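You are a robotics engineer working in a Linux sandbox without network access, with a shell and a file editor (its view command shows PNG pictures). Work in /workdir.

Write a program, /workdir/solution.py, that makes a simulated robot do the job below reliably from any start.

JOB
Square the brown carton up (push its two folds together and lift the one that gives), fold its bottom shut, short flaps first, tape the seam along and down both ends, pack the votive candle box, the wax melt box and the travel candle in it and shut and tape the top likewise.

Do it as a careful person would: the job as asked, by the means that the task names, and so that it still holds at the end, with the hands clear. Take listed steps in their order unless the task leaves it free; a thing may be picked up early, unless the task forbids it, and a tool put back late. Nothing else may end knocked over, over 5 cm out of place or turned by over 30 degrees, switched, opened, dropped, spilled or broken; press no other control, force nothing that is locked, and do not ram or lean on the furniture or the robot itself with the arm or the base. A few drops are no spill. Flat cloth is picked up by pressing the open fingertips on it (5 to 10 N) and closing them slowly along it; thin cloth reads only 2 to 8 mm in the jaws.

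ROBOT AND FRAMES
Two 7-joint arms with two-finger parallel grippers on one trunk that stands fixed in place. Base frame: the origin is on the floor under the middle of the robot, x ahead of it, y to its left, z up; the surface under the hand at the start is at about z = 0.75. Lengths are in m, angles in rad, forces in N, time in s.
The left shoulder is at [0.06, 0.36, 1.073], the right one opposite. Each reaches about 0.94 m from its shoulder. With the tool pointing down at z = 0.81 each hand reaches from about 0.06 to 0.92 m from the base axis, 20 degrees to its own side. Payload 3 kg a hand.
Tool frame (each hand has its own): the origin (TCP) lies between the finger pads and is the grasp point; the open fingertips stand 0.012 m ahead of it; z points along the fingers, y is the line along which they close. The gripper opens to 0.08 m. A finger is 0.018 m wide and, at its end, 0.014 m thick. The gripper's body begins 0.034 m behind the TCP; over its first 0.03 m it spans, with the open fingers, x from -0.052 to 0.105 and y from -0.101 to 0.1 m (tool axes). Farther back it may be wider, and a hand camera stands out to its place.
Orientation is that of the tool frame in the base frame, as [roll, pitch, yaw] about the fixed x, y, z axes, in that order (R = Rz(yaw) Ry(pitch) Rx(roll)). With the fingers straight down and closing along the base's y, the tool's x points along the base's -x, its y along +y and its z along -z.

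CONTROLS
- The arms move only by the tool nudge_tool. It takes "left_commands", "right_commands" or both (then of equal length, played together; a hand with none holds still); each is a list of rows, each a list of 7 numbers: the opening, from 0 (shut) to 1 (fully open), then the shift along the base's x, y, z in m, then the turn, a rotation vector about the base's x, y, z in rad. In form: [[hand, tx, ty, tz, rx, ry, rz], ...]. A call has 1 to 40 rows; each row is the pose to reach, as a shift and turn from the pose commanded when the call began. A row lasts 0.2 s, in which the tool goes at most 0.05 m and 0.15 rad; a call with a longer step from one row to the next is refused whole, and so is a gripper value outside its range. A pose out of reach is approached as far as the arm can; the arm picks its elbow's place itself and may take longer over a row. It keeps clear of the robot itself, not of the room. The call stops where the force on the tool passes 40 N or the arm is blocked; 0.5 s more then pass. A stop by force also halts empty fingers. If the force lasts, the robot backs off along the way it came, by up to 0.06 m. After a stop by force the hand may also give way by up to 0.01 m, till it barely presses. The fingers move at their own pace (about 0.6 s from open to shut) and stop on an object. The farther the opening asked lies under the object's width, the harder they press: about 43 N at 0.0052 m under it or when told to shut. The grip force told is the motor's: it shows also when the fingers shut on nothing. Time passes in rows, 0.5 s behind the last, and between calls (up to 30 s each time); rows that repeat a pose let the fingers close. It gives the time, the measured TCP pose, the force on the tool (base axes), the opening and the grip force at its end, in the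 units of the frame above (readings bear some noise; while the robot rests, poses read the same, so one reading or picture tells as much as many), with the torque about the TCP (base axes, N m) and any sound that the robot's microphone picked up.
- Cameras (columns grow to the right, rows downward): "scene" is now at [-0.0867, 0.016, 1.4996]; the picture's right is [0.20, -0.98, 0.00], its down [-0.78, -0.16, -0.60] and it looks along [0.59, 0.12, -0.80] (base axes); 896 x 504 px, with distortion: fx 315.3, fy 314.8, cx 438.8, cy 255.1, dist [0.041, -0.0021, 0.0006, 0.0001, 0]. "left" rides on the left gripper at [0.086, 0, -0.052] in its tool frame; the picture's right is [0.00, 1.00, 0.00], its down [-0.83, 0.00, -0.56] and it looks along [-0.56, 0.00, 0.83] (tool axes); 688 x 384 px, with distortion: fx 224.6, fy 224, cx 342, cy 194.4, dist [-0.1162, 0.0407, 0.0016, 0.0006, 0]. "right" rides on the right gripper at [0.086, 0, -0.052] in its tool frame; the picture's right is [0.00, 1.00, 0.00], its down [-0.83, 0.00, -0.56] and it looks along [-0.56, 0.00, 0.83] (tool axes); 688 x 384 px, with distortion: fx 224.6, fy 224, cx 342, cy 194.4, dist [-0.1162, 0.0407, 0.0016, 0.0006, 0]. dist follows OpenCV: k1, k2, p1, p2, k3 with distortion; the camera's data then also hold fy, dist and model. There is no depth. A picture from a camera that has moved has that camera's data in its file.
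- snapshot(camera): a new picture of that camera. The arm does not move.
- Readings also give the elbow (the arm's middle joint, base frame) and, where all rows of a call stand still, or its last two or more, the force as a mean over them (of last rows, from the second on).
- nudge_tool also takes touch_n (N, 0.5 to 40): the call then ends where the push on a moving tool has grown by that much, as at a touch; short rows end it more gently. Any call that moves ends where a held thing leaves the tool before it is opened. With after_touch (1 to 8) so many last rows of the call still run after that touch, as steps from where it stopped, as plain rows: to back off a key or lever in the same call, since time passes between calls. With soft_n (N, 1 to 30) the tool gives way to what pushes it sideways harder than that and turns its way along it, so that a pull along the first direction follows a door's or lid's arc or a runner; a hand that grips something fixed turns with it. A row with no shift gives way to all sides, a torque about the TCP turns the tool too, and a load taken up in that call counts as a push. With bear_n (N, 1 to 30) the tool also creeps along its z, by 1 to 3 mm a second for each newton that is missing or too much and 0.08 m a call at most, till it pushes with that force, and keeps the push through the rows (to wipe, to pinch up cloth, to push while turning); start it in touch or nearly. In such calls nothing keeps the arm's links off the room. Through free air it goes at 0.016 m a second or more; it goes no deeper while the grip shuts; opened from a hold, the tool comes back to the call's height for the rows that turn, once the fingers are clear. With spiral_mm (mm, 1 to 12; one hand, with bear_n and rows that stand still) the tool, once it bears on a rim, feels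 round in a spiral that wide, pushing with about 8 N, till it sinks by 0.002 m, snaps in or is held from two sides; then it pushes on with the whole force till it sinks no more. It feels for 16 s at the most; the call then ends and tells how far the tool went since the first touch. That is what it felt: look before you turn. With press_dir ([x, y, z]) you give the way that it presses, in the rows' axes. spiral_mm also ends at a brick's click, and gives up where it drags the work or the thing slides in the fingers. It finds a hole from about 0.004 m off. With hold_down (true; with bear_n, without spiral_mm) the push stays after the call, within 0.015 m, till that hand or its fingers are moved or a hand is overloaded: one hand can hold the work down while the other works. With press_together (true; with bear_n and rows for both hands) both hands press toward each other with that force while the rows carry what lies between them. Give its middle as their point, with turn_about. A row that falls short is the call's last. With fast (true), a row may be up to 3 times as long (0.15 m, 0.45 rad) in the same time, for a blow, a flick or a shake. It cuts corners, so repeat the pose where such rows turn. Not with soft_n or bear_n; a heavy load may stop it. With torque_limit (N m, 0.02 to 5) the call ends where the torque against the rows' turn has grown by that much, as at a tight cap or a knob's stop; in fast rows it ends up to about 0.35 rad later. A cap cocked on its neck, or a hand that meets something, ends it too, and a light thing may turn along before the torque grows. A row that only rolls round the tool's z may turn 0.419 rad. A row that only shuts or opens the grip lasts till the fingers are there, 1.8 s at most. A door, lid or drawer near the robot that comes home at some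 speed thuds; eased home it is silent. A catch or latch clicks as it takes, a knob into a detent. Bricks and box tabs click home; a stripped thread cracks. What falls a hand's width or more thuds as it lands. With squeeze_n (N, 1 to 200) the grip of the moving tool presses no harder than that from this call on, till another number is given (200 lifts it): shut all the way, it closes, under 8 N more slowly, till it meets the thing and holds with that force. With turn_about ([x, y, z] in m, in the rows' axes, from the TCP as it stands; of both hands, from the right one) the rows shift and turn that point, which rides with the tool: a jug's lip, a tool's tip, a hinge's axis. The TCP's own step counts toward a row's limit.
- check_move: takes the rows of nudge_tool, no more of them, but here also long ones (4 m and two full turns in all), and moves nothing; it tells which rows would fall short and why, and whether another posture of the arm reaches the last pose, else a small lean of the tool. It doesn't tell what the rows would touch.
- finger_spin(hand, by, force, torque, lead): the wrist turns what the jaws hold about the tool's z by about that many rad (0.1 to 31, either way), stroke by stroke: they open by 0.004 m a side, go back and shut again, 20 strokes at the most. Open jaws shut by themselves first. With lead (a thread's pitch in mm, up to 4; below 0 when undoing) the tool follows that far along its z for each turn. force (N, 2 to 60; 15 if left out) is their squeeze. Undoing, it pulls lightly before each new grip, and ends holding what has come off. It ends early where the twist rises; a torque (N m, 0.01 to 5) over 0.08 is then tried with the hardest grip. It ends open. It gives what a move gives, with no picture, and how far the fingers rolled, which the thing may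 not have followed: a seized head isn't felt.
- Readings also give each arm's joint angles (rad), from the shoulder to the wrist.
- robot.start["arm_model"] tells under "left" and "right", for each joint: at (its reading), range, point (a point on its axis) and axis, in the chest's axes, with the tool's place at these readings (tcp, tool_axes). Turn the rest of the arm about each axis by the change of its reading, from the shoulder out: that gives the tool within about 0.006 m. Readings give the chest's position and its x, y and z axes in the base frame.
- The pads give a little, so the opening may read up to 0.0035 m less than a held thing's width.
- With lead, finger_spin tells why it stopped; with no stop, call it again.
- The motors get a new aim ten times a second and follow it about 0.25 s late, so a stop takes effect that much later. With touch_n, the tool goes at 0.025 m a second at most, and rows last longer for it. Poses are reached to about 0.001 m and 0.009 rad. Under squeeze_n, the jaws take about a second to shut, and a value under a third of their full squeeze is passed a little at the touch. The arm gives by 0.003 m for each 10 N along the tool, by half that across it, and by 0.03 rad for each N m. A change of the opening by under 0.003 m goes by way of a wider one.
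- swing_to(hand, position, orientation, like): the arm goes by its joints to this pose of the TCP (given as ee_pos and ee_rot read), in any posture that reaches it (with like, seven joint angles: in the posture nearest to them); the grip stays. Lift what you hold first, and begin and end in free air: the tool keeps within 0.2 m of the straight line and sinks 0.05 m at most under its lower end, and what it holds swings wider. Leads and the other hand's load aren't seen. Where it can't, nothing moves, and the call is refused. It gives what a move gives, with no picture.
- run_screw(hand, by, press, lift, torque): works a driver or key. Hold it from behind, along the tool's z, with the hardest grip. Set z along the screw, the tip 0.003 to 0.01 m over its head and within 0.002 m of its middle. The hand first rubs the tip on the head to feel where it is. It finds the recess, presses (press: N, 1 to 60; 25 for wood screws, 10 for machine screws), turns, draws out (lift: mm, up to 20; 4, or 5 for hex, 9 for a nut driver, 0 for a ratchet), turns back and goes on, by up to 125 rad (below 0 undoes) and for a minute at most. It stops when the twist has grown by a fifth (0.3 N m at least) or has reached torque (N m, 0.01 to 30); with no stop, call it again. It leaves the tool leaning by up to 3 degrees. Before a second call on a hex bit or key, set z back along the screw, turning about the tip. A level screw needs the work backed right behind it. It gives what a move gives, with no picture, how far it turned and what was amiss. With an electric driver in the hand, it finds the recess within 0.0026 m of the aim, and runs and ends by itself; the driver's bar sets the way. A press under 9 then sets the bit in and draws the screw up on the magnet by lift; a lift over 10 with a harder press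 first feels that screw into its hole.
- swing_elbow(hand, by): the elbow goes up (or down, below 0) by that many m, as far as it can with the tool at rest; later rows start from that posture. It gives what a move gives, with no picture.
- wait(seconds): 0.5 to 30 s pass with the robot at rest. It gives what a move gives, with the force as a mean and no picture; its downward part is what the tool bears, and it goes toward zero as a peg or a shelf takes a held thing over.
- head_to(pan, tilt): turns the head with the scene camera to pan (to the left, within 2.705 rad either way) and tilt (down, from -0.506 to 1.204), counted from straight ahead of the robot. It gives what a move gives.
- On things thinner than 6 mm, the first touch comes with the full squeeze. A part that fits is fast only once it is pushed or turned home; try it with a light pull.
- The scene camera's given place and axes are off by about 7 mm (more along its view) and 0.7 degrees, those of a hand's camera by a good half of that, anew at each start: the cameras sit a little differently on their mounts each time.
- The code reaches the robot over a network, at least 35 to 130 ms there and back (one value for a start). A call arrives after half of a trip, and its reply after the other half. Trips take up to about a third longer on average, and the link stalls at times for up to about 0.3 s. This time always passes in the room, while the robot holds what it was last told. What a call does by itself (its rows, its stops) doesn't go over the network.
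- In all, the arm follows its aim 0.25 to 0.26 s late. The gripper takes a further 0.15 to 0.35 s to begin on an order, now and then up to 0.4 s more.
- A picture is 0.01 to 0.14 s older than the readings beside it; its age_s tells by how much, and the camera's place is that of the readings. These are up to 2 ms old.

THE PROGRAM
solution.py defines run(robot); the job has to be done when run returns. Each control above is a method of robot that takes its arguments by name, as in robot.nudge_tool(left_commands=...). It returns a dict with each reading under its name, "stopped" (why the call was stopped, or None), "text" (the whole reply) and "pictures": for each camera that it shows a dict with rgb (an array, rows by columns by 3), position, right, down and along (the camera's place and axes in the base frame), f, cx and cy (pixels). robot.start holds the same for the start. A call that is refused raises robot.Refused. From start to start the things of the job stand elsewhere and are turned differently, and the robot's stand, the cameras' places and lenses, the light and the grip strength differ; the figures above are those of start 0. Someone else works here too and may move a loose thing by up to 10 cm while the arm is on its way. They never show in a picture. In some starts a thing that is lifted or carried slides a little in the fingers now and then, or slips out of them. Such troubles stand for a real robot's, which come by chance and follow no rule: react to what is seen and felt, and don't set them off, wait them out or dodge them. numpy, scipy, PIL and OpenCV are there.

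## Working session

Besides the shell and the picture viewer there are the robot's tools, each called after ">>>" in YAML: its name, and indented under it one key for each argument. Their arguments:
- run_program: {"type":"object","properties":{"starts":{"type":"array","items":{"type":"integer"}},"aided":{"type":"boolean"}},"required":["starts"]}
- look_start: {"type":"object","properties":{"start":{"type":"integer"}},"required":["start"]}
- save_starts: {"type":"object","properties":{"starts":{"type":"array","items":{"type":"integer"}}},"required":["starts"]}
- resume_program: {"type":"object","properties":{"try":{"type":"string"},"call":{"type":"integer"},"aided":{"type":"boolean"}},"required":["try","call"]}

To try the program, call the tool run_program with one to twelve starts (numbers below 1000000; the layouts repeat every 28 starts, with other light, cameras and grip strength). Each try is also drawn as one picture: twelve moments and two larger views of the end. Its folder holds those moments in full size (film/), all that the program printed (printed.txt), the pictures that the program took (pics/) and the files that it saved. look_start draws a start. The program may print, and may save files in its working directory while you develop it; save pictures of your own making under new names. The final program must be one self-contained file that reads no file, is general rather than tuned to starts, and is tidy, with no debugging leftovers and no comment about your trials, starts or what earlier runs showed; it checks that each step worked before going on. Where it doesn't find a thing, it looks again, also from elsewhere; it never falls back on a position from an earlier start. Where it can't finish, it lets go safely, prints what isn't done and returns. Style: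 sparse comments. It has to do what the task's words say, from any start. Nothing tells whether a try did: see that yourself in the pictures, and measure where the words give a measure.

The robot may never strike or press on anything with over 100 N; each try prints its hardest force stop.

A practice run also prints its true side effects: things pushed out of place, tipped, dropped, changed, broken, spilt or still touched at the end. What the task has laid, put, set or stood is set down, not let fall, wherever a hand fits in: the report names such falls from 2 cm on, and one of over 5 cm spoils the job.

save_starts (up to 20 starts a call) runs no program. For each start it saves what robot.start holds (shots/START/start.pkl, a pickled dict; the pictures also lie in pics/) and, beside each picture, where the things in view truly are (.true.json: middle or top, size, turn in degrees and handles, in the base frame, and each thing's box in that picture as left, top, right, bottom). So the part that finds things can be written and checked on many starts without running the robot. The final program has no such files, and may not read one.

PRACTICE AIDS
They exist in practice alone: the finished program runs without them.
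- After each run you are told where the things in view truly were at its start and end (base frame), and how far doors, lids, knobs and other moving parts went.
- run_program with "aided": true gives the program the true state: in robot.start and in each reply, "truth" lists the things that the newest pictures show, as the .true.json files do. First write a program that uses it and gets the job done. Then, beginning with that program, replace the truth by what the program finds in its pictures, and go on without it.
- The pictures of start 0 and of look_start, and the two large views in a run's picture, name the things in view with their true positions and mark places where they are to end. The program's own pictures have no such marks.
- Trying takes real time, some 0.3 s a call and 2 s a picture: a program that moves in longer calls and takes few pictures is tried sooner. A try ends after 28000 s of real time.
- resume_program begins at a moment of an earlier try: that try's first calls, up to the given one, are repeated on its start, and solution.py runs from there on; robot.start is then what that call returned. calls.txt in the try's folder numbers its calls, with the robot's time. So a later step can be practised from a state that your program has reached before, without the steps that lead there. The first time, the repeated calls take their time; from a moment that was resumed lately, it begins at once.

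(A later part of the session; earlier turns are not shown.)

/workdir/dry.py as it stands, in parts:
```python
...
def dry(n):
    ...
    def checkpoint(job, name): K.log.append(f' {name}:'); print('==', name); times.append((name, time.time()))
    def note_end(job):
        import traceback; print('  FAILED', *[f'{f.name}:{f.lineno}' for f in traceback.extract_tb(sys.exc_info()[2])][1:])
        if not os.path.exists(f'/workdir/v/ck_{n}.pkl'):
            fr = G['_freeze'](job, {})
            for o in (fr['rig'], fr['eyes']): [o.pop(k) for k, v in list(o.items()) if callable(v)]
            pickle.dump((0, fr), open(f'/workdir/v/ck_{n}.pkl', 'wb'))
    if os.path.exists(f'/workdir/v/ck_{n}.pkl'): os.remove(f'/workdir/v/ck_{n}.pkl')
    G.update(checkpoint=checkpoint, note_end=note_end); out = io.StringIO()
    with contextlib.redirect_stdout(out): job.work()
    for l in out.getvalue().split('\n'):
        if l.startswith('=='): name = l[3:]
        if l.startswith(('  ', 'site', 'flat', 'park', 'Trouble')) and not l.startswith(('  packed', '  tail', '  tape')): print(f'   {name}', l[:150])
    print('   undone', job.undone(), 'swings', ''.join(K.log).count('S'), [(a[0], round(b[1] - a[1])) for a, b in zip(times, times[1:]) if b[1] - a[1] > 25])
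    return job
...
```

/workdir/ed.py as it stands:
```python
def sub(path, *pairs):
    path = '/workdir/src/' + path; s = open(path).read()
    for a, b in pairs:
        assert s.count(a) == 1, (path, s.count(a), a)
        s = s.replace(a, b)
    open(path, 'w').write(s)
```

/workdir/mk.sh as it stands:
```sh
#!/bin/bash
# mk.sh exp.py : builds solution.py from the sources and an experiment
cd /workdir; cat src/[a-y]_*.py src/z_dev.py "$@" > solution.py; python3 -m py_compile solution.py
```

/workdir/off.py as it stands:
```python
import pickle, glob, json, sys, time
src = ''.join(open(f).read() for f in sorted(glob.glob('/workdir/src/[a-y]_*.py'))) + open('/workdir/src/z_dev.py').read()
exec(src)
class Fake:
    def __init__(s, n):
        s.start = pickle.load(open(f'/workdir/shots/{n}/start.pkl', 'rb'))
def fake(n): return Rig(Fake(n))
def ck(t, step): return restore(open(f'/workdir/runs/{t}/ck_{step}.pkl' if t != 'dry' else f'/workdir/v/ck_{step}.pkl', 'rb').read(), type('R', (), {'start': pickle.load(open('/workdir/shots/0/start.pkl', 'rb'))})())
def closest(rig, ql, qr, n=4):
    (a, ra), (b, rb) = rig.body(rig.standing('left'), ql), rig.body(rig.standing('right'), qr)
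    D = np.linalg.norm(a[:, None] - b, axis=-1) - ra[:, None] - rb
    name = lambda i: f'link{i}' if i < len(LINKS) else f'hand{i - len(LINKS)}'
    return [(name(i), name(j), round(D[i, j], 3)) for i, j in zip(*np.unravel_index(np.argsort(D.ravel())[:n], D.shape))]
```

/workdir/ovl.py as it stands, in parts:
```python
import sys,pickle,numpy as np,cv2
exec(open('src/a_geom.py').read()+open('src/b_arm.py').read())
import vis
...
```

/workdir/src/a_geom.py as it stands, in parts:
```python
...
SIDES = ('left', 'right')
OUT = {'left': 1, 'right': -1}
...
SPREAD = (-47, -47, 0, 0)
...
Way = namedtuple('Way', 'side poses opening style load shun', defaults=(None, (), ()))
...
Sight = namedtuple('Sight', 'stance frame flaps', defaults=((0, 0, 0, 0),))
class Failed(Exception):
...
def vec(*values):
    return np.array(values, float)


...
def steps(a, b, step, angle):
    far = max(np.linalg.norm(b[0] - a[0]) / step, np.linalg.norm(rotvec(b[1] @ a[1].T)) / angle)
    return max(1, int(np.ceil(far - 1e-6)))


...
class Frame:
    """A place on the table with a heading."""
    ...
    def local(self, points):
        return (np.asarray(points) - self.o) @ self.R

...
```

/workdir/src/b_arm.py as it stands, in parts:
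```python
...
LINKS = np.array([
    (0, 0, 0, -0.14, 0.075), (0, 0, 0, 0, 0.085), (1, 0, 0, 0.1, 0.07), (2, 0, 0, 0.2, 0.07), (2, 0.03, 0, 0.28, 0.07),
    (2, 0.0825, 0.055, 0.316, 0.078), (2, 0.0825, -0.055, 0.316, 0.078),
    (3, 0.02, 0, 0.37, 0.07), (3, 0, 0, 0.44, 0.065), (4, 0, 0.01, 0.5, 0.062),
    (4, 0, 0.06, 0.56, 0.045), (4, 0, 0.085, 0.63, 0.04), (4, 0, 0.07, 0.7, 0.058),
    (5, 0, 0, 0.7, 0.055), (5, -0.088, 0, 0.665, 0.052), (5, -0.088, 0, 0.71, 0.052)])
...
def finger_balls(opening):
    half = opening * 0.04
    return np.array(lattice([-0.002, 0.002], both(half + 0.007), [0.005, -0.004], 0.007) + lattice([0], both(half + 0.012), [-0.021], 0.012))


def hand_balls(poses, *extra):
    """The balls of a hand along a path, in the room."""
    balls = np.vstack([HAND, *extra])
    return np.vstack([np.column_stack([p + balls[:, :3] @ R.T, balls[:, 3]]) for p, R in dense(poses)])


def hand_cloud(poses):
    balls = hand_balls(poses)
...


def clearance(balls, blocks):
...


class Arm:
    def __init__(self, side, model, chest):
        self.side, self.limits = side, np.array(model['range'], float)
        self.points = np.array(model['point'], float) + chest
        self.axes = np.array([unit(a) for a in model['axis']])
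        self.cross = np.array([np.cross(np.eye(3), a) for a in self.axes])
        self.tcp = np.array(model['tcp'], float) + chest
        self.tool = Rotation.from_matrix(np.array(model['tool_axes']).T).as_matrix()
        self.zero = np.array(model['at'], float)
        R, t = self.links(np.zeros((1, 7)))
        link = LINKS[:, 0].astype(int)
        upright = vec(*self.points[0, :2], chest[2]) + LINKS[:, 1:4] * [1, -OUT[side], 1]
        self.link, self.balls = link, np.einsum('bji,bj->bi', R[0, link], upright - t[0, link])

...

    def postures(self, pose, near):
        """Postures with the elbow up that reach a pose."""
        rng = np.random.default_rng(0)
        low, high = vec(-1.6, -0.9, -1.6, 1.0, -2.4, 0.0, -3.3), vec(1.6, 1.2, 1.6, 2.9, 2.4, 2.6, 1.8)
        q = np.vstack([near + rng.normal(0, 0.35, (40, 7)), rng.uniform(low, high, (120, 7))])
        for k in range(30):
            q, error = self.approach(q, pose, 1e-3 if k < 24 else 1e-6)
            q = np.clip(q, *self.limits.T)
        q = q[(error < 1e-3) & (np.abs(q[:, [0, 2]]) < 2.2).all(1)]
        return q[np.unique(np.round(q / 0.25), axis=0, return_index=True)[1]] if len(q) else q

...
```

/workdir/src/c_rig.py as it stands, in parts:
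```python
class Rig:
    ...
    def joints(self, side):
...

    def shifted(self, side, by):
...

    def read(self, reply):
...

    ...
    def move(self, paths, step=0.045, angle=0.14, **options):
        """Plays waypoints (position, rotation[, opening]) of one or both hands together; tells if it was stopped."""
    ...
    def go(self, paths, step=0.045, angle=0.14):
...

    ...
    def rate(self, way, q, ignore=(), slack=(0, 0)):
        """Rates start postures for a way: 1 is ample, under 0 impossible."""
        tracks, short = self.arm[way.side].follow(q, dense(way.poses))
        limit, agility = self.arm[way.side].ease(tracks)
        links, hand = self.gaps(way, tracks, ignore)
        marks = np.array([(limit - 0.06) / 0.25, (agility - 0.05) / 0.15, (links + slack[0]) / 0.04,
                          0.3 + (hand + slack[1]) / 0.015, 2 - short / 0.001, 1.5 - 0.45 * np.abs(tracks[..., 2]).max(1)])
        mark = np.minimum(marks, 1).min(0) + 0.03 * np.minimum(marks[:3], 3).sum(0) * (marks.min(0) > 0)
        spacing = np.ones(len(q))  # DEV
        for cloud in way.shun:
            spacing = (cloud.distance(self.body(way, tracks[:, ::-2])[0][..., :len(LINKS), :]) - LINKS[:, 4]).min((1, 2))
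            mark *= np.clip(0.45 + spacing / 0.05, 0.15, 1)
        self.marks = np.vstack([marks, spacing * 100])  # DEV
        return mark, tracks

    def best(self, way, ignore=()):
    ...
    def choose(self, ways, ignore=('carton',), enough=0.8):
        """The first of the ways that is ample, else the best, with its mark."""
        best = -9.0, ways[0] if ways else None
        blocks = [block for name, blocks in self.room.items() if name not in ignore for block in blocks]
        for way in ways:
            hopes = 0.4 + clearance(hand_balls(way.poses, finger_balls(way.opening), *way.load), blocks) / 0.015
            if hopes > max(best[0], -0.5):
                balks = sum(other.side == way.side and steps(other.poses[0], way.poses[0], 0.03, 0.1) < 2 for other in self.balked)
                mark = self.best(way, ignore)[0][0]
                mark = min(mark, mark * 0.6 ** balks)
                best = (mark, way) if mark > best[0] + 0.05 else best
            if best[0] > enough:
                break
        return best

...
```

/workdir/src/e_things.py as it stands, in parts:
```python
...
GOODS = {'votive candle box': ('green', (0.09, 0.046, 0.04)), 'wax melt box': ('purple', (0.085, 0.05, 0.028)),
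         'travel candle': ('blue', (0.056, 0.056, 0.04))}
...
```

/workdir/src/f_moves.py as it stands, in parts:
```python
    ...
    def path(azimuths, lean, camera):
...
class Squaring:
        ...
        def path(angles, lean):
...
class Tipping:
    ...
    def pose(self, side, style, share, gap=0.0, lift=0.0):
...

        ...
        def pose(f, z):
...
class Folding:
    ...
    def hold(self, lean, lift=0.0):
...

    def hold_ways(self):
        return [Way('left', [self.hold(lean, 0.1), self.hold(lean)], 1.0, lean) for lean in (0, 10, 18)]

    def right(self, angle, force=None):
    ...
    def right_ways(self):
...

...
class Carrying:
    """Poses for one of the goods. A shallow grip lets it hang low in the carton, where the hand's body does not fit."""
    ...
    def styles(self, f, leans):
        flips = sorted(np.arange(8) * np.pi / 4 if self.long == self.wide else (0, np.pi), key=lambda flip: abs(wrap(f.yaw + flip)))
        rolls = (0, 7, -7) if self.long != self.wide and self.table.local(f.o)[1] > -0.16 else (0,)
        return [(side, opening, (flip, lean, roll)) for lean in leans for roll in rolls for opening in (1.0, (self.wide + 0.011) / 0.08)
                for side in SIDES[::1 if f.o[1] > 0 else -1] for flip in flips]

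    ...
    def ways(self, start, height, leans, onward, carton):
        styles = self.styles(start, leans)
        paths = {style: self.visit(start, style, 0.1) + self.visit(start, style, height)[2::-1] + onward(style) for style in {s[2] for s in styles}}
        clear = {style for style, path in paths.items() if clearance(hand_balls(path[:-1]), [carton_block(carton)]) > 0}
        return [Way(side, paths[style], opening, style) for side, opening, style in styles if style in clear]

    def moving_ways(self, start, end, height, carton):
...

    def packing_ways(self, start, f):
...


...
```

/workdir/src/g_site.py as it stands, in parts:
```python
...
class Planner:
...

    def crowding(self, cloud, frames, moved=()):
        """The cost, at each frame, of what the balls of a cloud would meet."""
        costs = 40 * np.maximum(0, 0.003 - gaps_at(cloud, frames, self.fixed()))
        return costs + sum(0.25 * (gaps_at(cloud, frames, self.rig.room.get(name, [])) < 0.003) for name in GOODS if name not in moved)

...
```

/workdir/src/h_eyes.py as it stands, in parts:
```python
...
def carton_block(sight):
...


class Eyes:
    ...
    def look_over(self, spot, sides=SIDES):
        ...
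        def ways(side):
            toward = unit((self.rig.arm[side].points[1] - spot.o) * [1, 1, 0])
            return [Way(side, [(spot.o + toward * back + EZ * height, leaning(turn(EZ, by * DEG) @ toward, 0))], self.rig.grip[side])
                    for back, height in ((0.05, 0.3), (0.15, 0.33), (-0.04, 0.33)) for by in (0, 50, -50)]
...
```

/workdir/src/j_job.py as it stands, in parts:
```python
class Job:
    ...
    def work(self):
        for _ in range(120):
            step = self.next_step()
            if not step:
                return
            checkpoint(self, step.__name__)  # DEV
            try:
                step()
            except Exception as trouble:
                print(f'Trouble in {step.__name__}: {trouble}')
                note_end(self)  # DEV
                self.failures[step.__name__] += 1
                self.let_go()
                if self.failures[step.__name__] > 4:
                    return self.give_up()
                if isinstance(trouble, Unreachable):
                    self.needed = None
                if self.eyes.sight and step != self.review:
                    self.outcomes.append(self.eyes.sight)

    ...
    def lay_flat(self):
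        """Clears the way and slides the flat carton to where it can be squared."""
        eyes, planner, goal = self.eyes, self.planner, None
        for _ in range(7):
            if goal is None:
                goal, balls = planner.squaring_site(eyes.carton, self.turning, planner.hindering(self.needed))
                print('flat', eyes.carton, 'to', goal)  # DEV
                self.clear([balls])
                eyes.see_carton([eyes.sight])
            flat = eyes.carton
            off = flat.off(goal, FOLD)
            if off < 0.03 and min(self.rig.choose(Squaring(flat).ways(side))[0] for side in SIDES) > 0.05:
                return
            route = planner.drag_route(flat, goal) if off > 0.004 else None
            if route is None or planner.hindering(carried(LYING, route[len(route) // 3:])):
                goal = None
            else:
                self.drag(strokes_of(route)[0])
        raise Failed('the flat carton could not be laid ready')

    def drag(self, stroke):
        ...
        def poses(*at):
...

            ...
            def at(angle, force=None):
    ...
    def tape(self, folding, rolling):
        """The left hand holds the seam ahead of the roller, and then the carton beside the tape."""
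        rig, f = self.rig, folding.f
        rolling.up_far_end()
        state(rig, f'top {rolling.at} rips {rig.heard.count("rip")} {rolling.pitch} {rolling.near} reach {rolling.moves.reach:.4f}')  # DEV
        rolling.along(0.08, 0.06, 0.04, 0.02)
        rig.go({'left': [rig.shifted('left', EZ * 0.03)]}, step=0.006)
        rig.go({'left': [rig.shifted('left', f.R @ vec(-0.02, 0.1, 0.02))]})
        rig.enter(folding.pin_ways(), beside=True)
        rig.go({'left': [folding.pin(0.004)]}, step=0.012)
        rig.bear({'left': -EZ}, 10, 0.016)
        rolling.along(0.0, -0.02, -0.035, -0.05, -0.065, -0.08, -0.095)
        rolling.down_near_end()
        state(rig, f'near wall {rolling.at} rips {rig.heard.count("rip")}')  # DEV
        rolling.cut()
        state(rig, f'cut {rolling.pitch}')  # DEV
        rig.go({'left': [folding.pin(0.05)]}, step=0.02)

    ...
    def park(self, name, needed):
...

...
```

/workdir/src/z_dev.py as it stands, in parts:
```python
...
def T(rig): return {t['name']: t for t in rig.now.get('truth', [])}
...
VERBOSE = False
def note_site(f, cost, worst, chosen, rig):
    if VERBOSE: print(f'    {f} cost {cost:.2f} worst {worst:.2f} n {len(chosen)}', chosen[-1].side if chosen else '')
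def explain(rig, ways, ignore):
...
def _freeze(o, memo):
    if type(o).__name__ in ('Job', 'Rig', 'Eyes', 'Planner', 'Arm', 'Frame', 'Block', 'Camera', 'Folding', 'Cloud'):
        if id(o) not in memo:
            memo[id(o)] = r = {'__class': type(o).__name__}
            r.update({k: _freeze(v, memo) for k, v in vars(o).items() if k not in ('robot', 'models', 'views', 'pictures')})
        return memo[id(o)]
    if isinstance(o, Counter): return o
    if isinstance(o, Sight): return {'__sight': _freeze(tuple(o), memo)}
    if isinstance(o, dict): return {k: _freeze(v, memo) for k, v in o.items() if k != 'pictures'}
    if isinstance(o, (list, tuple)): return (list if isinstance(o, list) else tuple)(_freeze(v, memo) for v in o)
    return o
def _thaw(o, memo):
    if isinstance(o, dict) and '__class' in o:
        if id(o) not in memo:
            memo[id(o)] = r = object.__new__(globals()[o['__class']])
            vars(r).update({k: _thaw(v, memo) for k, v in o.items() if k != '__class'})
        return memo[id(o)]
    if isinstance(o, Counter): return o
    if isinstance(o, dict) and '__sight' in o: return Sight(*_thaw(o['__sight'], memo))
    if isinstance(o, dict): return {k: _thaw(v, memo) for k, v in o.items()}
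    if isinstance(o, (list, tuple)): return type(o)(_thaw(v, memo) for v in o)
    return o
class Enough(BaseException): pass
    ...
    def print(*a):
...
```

```bash
cd /workdir; ps aux | grep dry.py | grep -v "sh -c\|grep" | awk '{print $10,$12,$13}'; for n in 22 3 13 27 18 24; do grep -v "plan site\|square flat" v/dry_$n.txt | cut -c1-170 | tr -s ' '; done; echo ======OLD; awk '/^layout (3|13|18)$/{f=1} /^layout (4|14|19)$/{f=0} f' v/dryall.txt
```

```text
13:18 dry.py 13
12:04 dry.py 27
layout 22
 square park votive candle box (0.7834, -0.1361, 22.8) (0.7861, -0.1448, -45.9)
 square park wax melt box (0.7088, -0.0862, 42.1) (0.3992, -0.4351, -46.1)
 square LOW 24 left -0.12 [ 1.6 -0.1 2.7 14.2 2. 1.4 100. ]
 seal AUDIT 99 apart -0.001 (38, 30)
 tip LOW 240 left 0.31 [ 0.7 0.3 0.7 1. 1.5 0.9 21.5]
 pack park travel candle (0.8630, -0.0480, 0.0) (0.7454, -0.0451, 0.0)
 seal AUDIT 356 apart -0.001 (38, 30)
 undone [] swings 28 [('square', 74), ('pack', 68)]
 204s
layout 3
 square park votive candle box (0.6893, -0.0836, 48.8) (0.7244, -0.0546, 48.8)
 review LOW 88 left 0.19 [ 5.1 2.2 2.7 7.3 2. 1.5 -10. ]
 pack park wax melt box (0.8382, -0.0758, 158.0) (0.7377, -0.1537, 158.0)
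 pack park travel candle (0.8667, -0.1798, -6.1) (0.7937, -0.2107, -6.1)
 review LOW 365 left 0.18 [ 5.1 1.8 2.7 11.9 2. 1.5 -7.3]
 seal Trouble in seal: there is no clear way for the left arm
 seal FAILED seal:2046 shut_longs:2014 enter:474
 undone [] swings 35 [('plan', 32), ('square', 144), ('plan', 33)]
 278s
layout 13
layout 27
layout 18
 square park wax melt box (0.3182, 0.4403, 103.5) (0.5630, 0.4750, 103.5)
 square LOW 2 left 0.35 [ 0.2 1.7 2.5 1. 1.8 1.1 100. ]
 square LOW 52 right 0.13 [ 2.6 2. 3. 0.6 2. 1.4 -3. ]
 undone [] swings 29 [('square', 270)]
 363s
layout 24
 spread_longs AUDIT 232 apart -0.005 (10, 10)
 pack park wax melt box (0.4920, 0.5147, 85.6) (0.4969, 0.3243, 85.6)
 pack park travel candle (0.6195, 0.5334, 2.9) (0.5568, 0.3037, 2.9)
 undone [] swings 29 []
 62s
======OLD
layout 3
 square park votive candle box (0.6893, -0.0836, 48.8) (0.7244, -0.0546, 48.8)
 review LOW 88 left 0.19 [ 5.1 2.2 6.3 7.3 2. 1.5 -10. ]
 pack park wax melt box (0.8382, -0.0758, 158.0) (0.7377, -0.1537, 158.0)
 pack park travel candle (0.8667, -0.1798, -6.1) (0.7937, -0.2107, -6.1)
 review LOW 361 left 0.19 [ 5.1 2.2 6.6 11.1 2. 1.5 -9.6]
 undone [] swings 33 [('plan', 242), ('square', 257)]
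 655s
layout 13
 seal AUDIT 73 apart -0.001 (36, 28)
 tip LOW 212 left 0.30 [ 0.5 0.7 0.3 0.3 2. 1.1 25. ]
 pack park wax melt box (0.8497, -0.0631, 62.6) (0.7784, -0.1340, 62.6)
 pack park travel candle (0.9343, -0.1608, 5.2) (0.7934, -0.2328, 5.2)
 seal AUDIT 341 apart -0.001 (36, 28)
 lay_gun AUDIT 463 right limit 0.39 agility 0.01 []
 undone [] swings 34 [('plan', 99), ('square', 44), ('pack', 434)]
 681s
layout 18
 square park wax melt box (0.3182, 0.4403, 103.5) (0.5630, 0.4750, 103.5)
 square LOW 2 left 0.35 [ 0.2 1.7 2.5 1. 1.8 1.1 100. ]
 square LOW 52 right 0.13 [ 2.6 2. 3. 0.6 2. 1.4 -3. ]
 undone [] swings 29 [('square', 270)]
 363s
```

```bash
cd /workdir && kill -- -$(cat /tmp/bash_jobs.1000/11c0e2a3305c/pid); sleep 1; pkill -f dry.py; python - <<'E'
s=open('dry.py').read()
s=s.replace("""G.update(checkpoint=checkpoint, note_end=note_end); out = io.StringIO()""","""G.update(checkpoint=checkpoint, note_end=note_end, VERBOSE=bool(os.environ.get('V')))
    class Tee(io.StringIO):
        live = open(f'/workdir/v/live_{n}.txt', 'w'); t0 = time.time()
        def write(s, x):
            s.live.write(x.replace('\\n', f' [{time.time() - s.t0:.0f}]\\n')); s.live.flush(); return super().write(x)
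    out = Tee()""")
open('dry.py','w').write(s)
E
(V=1 OMP_NUM_THREADS=1 timeout 240 python dry.py 27 >/dev/null &  V=1 OMP_NUM_THREADS=1 timeout 240 python dry.py 13 > /dev/null; wait); for n in 27 13; do echo; grep -v "^    " v/live_$n.txt | tr '\n' ';' | cut -c1-1500; echo; tail -12 v/live_$n.txt; done
```

```text
== survey [0];  AUDIT 1 left limit 0.30 agility 0.53 ['walls -0.019'] [1];== plan [1];site (0.3900, 0.0850, 3.0) turning (0.4688, 0.1092, 3.0) [39];== square [39];flat (0.4044, 0.1449, -34.0) to (0.4554, 0.0784, -8.0) [46];9 dragged L 0,0,0 R 0,0,0   [48];18 pushed -0.1690 0.1990 L 0,0,0 R 0,0,0   [50];19 opened 25 L 0,0,0 R 0,0,0   [50];20 opened 60 L 0,0,0 R 0,0,0   [50];21 opened 85 L 0,0,0 R 0,0,0   [50];22 borne L 0,0,0 R 0,0,0   [50];24 creased L 0,0,0 R 0,0,0   [50];== review [50];== tip [51];30 clasped 0.0030 [(-32, 52), (-32, 60)] L 0,0,0 R 0,0,0   [53];32 set down L 0,0,0 R 0,0,0   [53];== review [53];== carry [55];47 pinched right 0.0030 L 0,0,0 R 0,0,0   [56];== review [57];== crease_shorts [57];59 on short L 0,0,0 R 0,0,0   [59];60 short L 0,0,0 R 0,0,0   [59];63 on short L 0,0,0 R 0,0,0   [59];64 short L 0,0,0 R 0,0,0   [59];== review [59];== seal [59];71 held L 0,0,0 R 0,0,0   [60];Trouble in seal: there is no clear way for the right arm [63];  FAILED seal:2046 shut_longs:2019 enter:474 [63];== review [63];== plan [64];site (0.3900, 0.0850, 3.0) turning (0.4688, 0.1092, 3.0) [95];== seal [95];77 right 45 L 0,0,0 R 0,0,0   [95];80 right shut L 0,0,0 R 0,0,0   [96];  LOW 80 left 0.31 [ 0.2  1.1  2.4 12.4  1.9  1.1  2.5] [96];85 left 62 L 0,0,0 R 0,0,0   [96];88 seam held L 0,0,0 R 0,0,0   [96];96 gun 0.0220 0.0 L 0,0,0 R 0,0,0   [99];135 top [0.0939 0.179 ] rips 38 91 43 reach 0.1660 L 0,0,0 R 0,0,0   [101];  AUDIT 144 left limit -0.08 agility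 0.29 [] [101];  AUD

    (0.3900, 0.1150, -3.0) cost 1.08 worst 0.22 n 1 right [227]
    (0.3600, 0.0400, -3.0) cost 1.10 worst -0.02 n 1 right [228]
    (0.3600, 0.1750, 9.0) cost 1.13 worst -3.24 n 5 left [232]
    (0.3600, -0.0800, 9.0) cost 1.20 worst -9.00 n 1 right [232]
    (0.3600, 0.1600, -3.0) cost 1.30 worst -0.36 n 1 right [233]
    (0.3900, 0.2350, 9.0) cost 1.36 worst 0.12 n 1 right [234]
    (0.3750, 0.0250, 9.0) cost 1.45 worst -0.44 n 1 right [235]
    (0.3600, -0.0650, -3.0) cost 1.45 worst -1.13 n 1 right [236]
    (0.3600, 0.1000, -3.0) cost 1.50 worst -0.13 n 1 right [236]
    (0.4050, 0.1750, -3.0) cost 1.53 worst 0.09 n 1 right [237]
    (0.4350, -0.0950, -3.0) cost 1.60 worst -0.73 n 1 right [238]
    (0.4050, 0.0550, -3.0) cost 1.65 worst -0.21 n 1 right [238]

== survey [0];== plan [1];site (0.5550, -0.3500, 26.0) turning (0.5550, -0.3500, 26.0) [65];== square [65];flat (0.5896, -0.3646, -31.8) to (0.5954, -0.3303, 8.0) [89];9 dragged L 0,0,0 R 0,0,0   [92];18 pushed -0.1690 0.1990 L 0,0,0 R 0,0,0   [95];19 opened 25 L 0,0,0 R 0,0,0   [95];20 opened 60 L 0,0,0 R 0,0,0   [95];21 opened 85 L 0,0,0 R 0,0,0   [95];22 borne L 0,0,0 R 0,0,0   [95];24 creased L 0,0,0 R 0,0,0   [95];== review [95];== tip [96];30 clasped 0.0030 [(-32, 60), (-56, 52)] L 0,0,0 R 0,0,0   [102];32 set down L 0,0,0 R 0,0,0   [102];== review [102];== carry [103];44 pinched right 0.0030 L 0,0,0 R 0,0,0   [104];== review [104];== crease_shorts [105];54 on short L 0,0,0 R 0,0,0   [106];55 short L 0,0,0 R 0,0,0   [106];58 on short L 0,0,0 R 0,0,0   [106];59 short L 0,0,0 R 0,0,0   [106];== review [106];== seal [111];  LOW 61 left 0.40 [  2.2   0.3   1.8  12.3   1.9   1.5 100. ] [112];64 held L 0,0,0 R 0,0,0   [112];70 right 45 L 0,0,0 R 0,0,0   [112];  AUDIT 73 apart -0.001 (38,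 30) [112];75 right shut L 0,0,0 R 0,0,0   [112];78 left 62 L 0,0,0 R 0,0,0   [113];81 seam held L 0,0,0 R 0,0,0   [113];92 gun 0.0220 0.0 L 0,0,0 R 0,0,0   [115];131 top [0.0942 0.179 ] rips 38 98 38 reach 0.1660 L 0,0,0 R 0,0,0   [116];183 near wall [-0.113   0.1143] rips 90 L 0,0,0 R 0,0,0   [117];186 cut 47 L 0,0,0 R 0,0,0   [117];== lay_gun [117];== review [117];  tail [1. 1. 1. 1. 1. 1. 1. 1. 1. 1. 1. 1. 1. 1. 1.] [121];  tape [1. 1. 1. 1. 1. 1. 1.] [1. 1.] [121];== tip [121];205 clasped

    (0.7231, -0.2759, 5.2) cost 0.43 worst -9.00 n 2 right [181]
    (0.7223, -0.1910, 5.2) cost 0.45 worst -9.00 n 2 right [190]
    (0.7942, -0.3177, 5.2) cost 0.46 worst -4.59 n 2 right [198]
    (0.7784, -0.1340, 5.2) cost 0.47 worst -0.72 n 2 right [205]
Trouble in pack: 'NoneType' object has no attribute 'side' [206]
  FAILED pack:2237 park:2207 parking:1419 cheapest:1329 note_site:2292 [206]
== review [206]
== pack [208]
    (0.7934, -0.2328, 5.2) cost 0.42 worst -4.59 n 2 right [215]
    (0.7231, -0.2759, 5.2) cost 0.43 worst -9.00 n 2 right [216]
    (0.7223, -0.1910, 5.2) cost 0.45 worst -9.00 n 2 right [225]
    (0.7942, -0.3177, 5.2) cost 0.46 worst -4.59 n 2 right [235]
```

```bash
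cd /workdir && python - <<'E'
from ed import sub
sub('z_dev.py', ("chosen[-1].side if chosen else ''", "chosen[-1].side if chosen and chosen[-1] else ''"))
sub('f_moves.py', ("""        clear = {style for style, path in paths.items() if clearance(hand_balls(path[:-1]), [carton_block(carton)]) > 0}
        return [Way(side, paths[style], opening, style) for side, opening, style in styles if style in clear]
""", """        shun = (carton_block(carton),)
        clear = {style for style, path in paths.items() if clearance(hand_balls(path[:-1]), shun) > 0}
        return [Way(side, paths[style], opening, style, (), shun) for side, opening, style in styles if style in clear]
"""))
sub('b_arm.py', ("""    def postures(self, pose, near):""", """    def spans(self, poses):
        behind = (self.tcp - self.points[5]) @ self.tool[:, 2]
        return max(np.linalg.norm(pose[0] - pose[1][:, 2] * behind - self.shoulder) for pose in poses) < 0.815

    def postures(self, pose, near):"""),
("""        upright = vec(*self.points[0, :2], chest[2]) + LINKS""", """        self.shoulder = vec(*self.points[0, :2], chest[2])
        upright = self.shoulder + LINKS"""))
sub('c_rig.py', ("""            hopes = 0.4 + clearance(hand_balls(way.poses, finger_balls(way.opening), *way.load), blocks) / 0.015
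            if hopes > max(best[0], -0.5):
""", """            if not self.arm[way.side].spans(way.poses):
                continue
            if 0.4 + clearance(hand_balls(way.poses, finger_balls(way.opening), *way.load), blocks) / 0.015 > max(best[0], -0.5):
"""))
sub('h_eyes.py', ("self.rig.arm[side].points[1] - spot.o", "self.rig.arm[side].shoulder - spot.o"))
sub('g_site.py', ("""    def crowding(self""", '''    def cut_off(self, name, f, site):
        """Tells if no hand will get at one of the goods once the carton stands open."""
        ways = Carrying(name, self.table).moving_ways(f, f, 0.21, Sight('upright', site, SPREAD))
        return self.rig.choose(ways, (name, 'carton'), 0.3)[0] < 0.3

    def crowding(self'''))
sub('j_job.py', ("""        raise Failed('the flat carton could not be laid ready')
""", """        raise Failed('the flat carton could not be laid ready')
"""),
("""                self.clear([balls])
""", """                self.clear([balls])
                for name in GOODS:
                    if not self.failures['square'] and planner.cut_off(name, eyes.at[name], self.site):
                        self.park(name, np.vstack([self.needed, balls]))
"""),
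("""        rig.go({'left': [rig.shifted('left', f.R @ vec(-0.02, 0.1, 0.02))]})""", """        rig.move({'left': [rig.shifted('left', f.R @ vec(-0.02, 0.1, 0.02))]})"""))
E
grep -v "^    " v/live_27.txt | tail -n +28 | grep -E "==|Trouble|FAILED|site|park|LOW|AUDIT" | tr '\n' ';' | cut -c1-2500
cat > t11.py <<'E'
from off import *
job = ck('dry', '27'); rig = job.rig
for a in rig.arm.values(): a.shoulder = vec(*a.points[0,:2], 1.0729)
print({s: rig.joints(s).round(2) for s in SIDES}, (rig.arm['left'].tcp - rig.arm['left'].points[5]) @ rig.arm['left'].tool[:, 2])
way = rig.entered['right']; m, tr = rig.best(way, ('carton',)); print(m[:6], rig.marks[:, :4].T.round(2))
for t in tr[:4]: print(t[0].round(2), closest(rig, rig.joints('left'), t[0], 2))
print(rig.entered['left'].style, closest(rig, rig.joints('left'), rig.joints('right'), 2), rig.aimed['right'][0], way.poses[0][0])
E
python t11.py
```

```text
== seal [59];Trouble in seal: there is no clear way for the right arm [63];  FAILED seal:2046 shut_longs:2019 enter:474 [63];== review [63];== plan [64];site (0.3900, 0.0850, 3.0) turning (0.4688, 0.1092, 3.0) [95];== seal [95];  LOW 80 left 0.31 [ 0.2  1.1  2.4 12.4  1.9  1.1  2.5] [96];  AUDIT 144 left limit -0.08 agility 0.29 [] [101];  AUDIT 145 left limit -0.08 agility 0.29 [] [101];== lay_gun [102];== review [103];== tip [105];== review [107];== tip [108];== review [114];== carry [114];== review [115];== spread_longs [115];  AUDIT 250 apart -0.003 (11, 12) [117];== review [117];== pack [117];== pack [120];park wax melt box (0.3209, 0.4081, 65.9) (0.2930, 0.3200, 65.9) [134];  LOW 270 left 0.18 [ 3.4  2.   2.7  6.5  2.   1.  -2. ] [138];Trouble in pack: there is no clear way for the right arm [140];  FAILED pack:2237 park:2209 move_goods:2181 pick:2163 enter:474 [140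];== review [140];== plan [141];site (0.3900, 0.0850, 3.0) turning (0.4688, 0.1092, 3.0) [169];== pack [169];park wax melt box (0.3209, 0.4081, 65.9) (0.3330, 0.3600, 0.1) [198];  LOW 274 left 0.19 [  2.1   3.1   2.7   6.5   2.    1.1 -11.1] [202];Trouble in pack: there is no clear way for the right arm [205];  FAILED pack:2237 park:2209 move_goods:2181 pick:2163 enter:474 [205];== review [205];== plan [205];
{'left': array([-0.81, -1.25,  1.43,  2.58,  1.28,  1.38, -1.76]), 'right': array([-0.93, -0.77,  0.63,  2.49,  0.59,  1.44, -2.15])} 0.20700789915942108Traceback (most recent call last):
  File "/workdir/t11.py", line 5, in <module>
    way = rig.entered['right']; m, tr = rig.best(way, ('carton',)); print(m[:6], rig.marks[:, :4].T.round(2))
                                        ~~~~~~~~^^^^^^^^^^^^^^^^^^
  File "<string>", line 436, in best
AttributeError: 'tuple' object has no attribute 'side'
```

```bash
cd /workdir && python - <<'E'
from ed import sub
sub('z_dev.py', ("""    if isinstance(o, Sight): return""", """    if isinstance(o, Way): return {'__way': _freeze(tuple(o), memo)}
    if isinstance(o, Sight): return"""), ("""    if isinstance(o, dict) and '__sight' in o""", """    if isinstance(o, dict) and '__way' in o: return Way(*_thaw(o['__way'], memo))
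    if isinstance(o, dict) and '__sight' in o"""))
E
sed -i "s/way = rig.entered\['right'\]/way = Way(*rig.entered['right'])/; s/rig.entered\['left'\].style/rig.entered['left'][3]/" t11.py; cat >> t11.py <<'E'
rig.room['carton'] = [carton_block(Sight('upright', job.site, SPREAD))]; rig.balked = []
name = 'wax melt box'; g = Carrying(name, job.eyes.table); f = job.eyes.at[name]; print(job.eyes.table, job.eyes.table.local(f.o))
ways = g.packing_ways(f, job.site); print([(w.side[0], round(w.opening, 1), np.round(w.style).tolist()) for w in ways]); print(explain(rig, ways, (name, 'carton')))
ways = [w for w in g.moving_ways(f, Frame(0.333, 0.36, f.yaw), 0.21, Sight('upright', job.site, SPREAD)) if w.opening == 1]; print([(w.side[0], np.round(w.style).tolist()) for w in ways]); print(explain(rig, ways, (name, 'carton')))
E
python t11.py
```

```text
{'left': array([-0.81, -1.25,  1.43,  2.58,  1.28,  1.38, -1.76]), 'right': array([-0.93, -0.77,  0.63,  2.49,  0.59,  1.44, -2.15])} 0.20700789915942108
[0.9086 0.8675 0.7363 0.3183 0.3235 0.1742] [[ 2.41  1.85  1.87  8.53  1.98  0.72  3.73]
 [ 1.18  2.28  1.87  8.53  1.99  0.71  3.73]
 [ 2.38  1.92  1.87  8.53  1.97  0.73  1.79]
 [ 2.23  1.7   1.87  8.53  1.96  0.71 -0.44]]
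[-0.89  0.98  1.72  2.31 -0.92  0.91 -0.28] [('link12', 'hand13', -0.005), ('link12', 'hand12', -0.001)]
[-0.83  1.24  1.76  2.29 -1.13  1.11 -0.17] [('link12', 'hand13', -0.005), ('link12', 'hand12', -0.001)]
[-0.95  0.71  1.72  2.35 -0.62  0.74 -0.48] [('link12', 'hand13', -0.005), ('link12', 'hand12', -0.001)]
[-1.02  0.52  1.76  2.37 -0.35  0.66 -0.66] [('link12', 'hand13', -0.005), ('link12', 'hand12', -0.001)]
0 [('link7', 'link5', 0.088), ('link8', 'link5', 0.096)] [ 0.42 -0.38  1.12] [0.4389 0.011  1.031 ]
(0.2430, 0.6400, 0.0) [ 0.0779 -0.2319  0.    ]
[('l', 1.0, [0, 0, 0]), ('l', 1.0, [3.0, 0.0, 0.0]), ('r', 1.0, [0, 0, 0]), ('r', 1.0, [3.0, 0.0, 0.0]), ('l', 0.8, [0, 0, 0]), ('l', 0.8, [3.0, 0.0, 0.0]), ('r', 0.8, [0, 0, 0]), ('r', 0.8, [3.0, 0.0, 0.0])]
-0.1q4 -0.2q4 -- -- -0.1q4 -0.2q4 -- --
[('l', [0, 0, 0]), ('l', [3.0, 0.0, 0.0]), ('r', [0, 0, 0]), ('r', [3.0, 0.0, 0.0]), ('l', [0, -15, 0]), ('l', [3.0, -15.0, 0.0]), ('r', [0, -15, 0]), ('r', [3.0, -15.0, 0.0]), ('l', [0, 20, 0]), ('l', [3.0, 20.0, 0.0]), ('r', [0, 20, 0]), ('r', [3.0, 20.0, 0.0]), ('l', [0, 32, 0]), ('l', [3.0, 32.0, 0.0]), ('r', [0, 32, 0]), ('r', [3.0, 32.0, 0.0]), ('l', [0, 44, 0]), ('r', [0, 44, 0])]
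-0.1q4 -0.1q4 -- -- -0.9q6 0.2H 0.5K -- 0.6q4 -0.8q6 -- -0.0q7 -0.1q2 -0.2K -- -0.1K wall-22 wall-22
```

```bash
cd /workdir && python - <<'E'
from ed import sub
sub('f_moves.py', ("""        return [Way('left', [self.hold(lean, 0.1), self.hold(lean)], 1.0, lean) for lean in (0, 10, 18)]
""", """        right = hand_cloud(self.right_ways()[0].poses[:3])
        return [Way('left', [self.hold(lean, 0.1), self.hold(lean)], 1.0, lean, (), (right,)) for lean in (0, 10, 18)]
"""),
("""                for side in SIDES[::1 if f.o[1] > 0 else -1] for flip in flips]""", """                for side in SIDES[::1 if f.o[1] > 0 else -1] if OUT[side] * f.o[1] > -0.3 for flip in flips]"""))
sub('c_rig.py', ("""                balks = sum(other.side == way.side and steps(other.poses[0], way.poses[0], 0.03, 0.1) < 2 for other in self.balked)
                mark = self.best(way, ignore)[0][0]
                mark = min(mark, mark * 0.6 ** balks)
""", """                balks = sum(steps(other.poses[0], way.poses[0], 0.05, angle) < 2
                            for other in self.balked if other.side == way.side for angle in (0.1, np.pi))
                mark = self.best(way, ignore)[0][0]
                mark = min(mark, mark * 0.75 ** balks)
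"""))
E
cat > dryall.sh <<'E'
#!/bin/bash
cd /workdir; printf '%s\n' "$@" | OMP_NUM_THREADS=1 xargs -P2 -I{} sh -c 'timeout 900 python3 dry.py {} > v/dry_{}.txt 2>&1'
for n in "$@"; do grep -v "plan site\|square flat" v/dry_$n.txt | cut -c1-150 | tr -s ' '; done
E
./dryall.sh 13 27 3 22
```

```text
layout 13
 square park travel candle (0.9343, -0.1608, 5.2) (0.7929, -0.1763, 5.2)
 seal LOW 74 left 0.40 [ 2.2 0.3 1.8 12.3 1.9 1.5 6.1]
 seal AUDIT 86 apart -0.001 (38, 30)
 tip LOW 224 left 0.30 [ 0.5 0.7 0.3 0.3 2. 1.1 25. ]
 pack park wax melt box (0.8497, -0.0631, 62.6) (0.6269, -0.6020, 45.5)
 seal AUDIT 357 apart -0.001 (38, 30)
 lay_gun AUDIT 479 right limit 0.39 agility 0.01 []
 undone [] swings 52 [('plan', 68), ('square', 91), ('pack', 73)]
 323s
layout 27
 survey AUDIT 1 left limit 0.30 agility 0.53 ['walls -0.019']
 seal LOW 83 left 0.37 [ 0.2 2.4 1.9 12.4 2. 0.9 8.3]
 seal AUDIT 147 left limit -0.00 agility 0.35 []
 seal AUDIT 148 left limit -0.00 agility 0.35 []
 spread_longs AUDIT 253 apart -0.003 (11, 12)
 pack park wax melt box (0.3209, 0.4081, 65.9) (0.3930, 0.4000, 65.9)
 seal LOW 355 left -0.03 [-0. 1.9 1.9 7.8 1.9 0.7 3.5]
 seal Trouble in seal: the left hand cannot reach its place
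 seal FAILED seal:2063 shut_longs:2047 enter:472
 seal LOW 377 right 0.36 [0.5 1.1 1.1 0.5 0.3 0.6 5.4]
 seal AUDIT 434 left limit -0.04 agility 0.32 []
 seal AUDIT 435 left limit -0.04 agility 0.32 []
 undone [] swings 43 [('plan', 39), ('pack', 121), ('plan', 44)]
 293s
layout 3
 square park votive candle box (0.6893, -0.0836, 48.8) (0.7244, -0.0546, 48.8)
 review LOW 88 left 0.19 [ 5.1 2.2 2.7 7.3 2. 1.5 -10. ]
 pack park wax melt box (0.8382, -0.0758, 158.0) (0.7377, -0.1537, 158.0)
 pack park travel candle (0.8667, -0.1798, -6.1) (0.7937, -0.2107, -6.1)
 review LOW 364 left 0.18 [ 5.1 1.8 2.7 11.9 2. 1.5 -7.3]
 seal Trouble in seal: there is no clear way for the left arm
 seal FAILED seal:2063 shut_longs:2031 enter:481
 undone [] swings 35 [('plan', 37), ('square', 88), ('plan', 46)]
 232s
layout 22
 square park votive candle box (0.7834, -0.1361, 22.8) (0.7861, -0.1448, -45.9)
 square park wax melt box (0.7088, -0.0862, 42.1) (0.3992, -0.4351, -46.1)
 square LOW 24 left -0.12 [ 1.6 -0.1 2.7 14.2 2. 1.4 100. ]
 seal AUDIT 99 apart -0.001 (38, 30)
 tip LOW 240 left 0.31 [ 0.7 0.3 0.7 1. 1.5 0.9 21.5]
 pack park travel candle (0.8630, -0.0480, 0.0) (0.7454, -0.0451, 0.0)
 seal AUDIT 356 apart -0.001 (38, 30)
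 undone [] swings 28 [('square', 46)]
 108s
```

```bash
cd /workdir && python - <<'E'
from ed import sub
sub('c_rig.py', ("(limit - 0.06) / 0.25", "(limit - 0.02) / 0.3"))
sub('j_job.py', ("self.failures[step.__name__] > 4", "self.failures[step.__name__] > 5"))
E
./dryall.sh 7 8 && ./mk.sh && python -c "import solution"
```

```text
layout 7
 undone [] swings 26 []
 78s
layout 8
 undone [] swings 25 []
 68s
```

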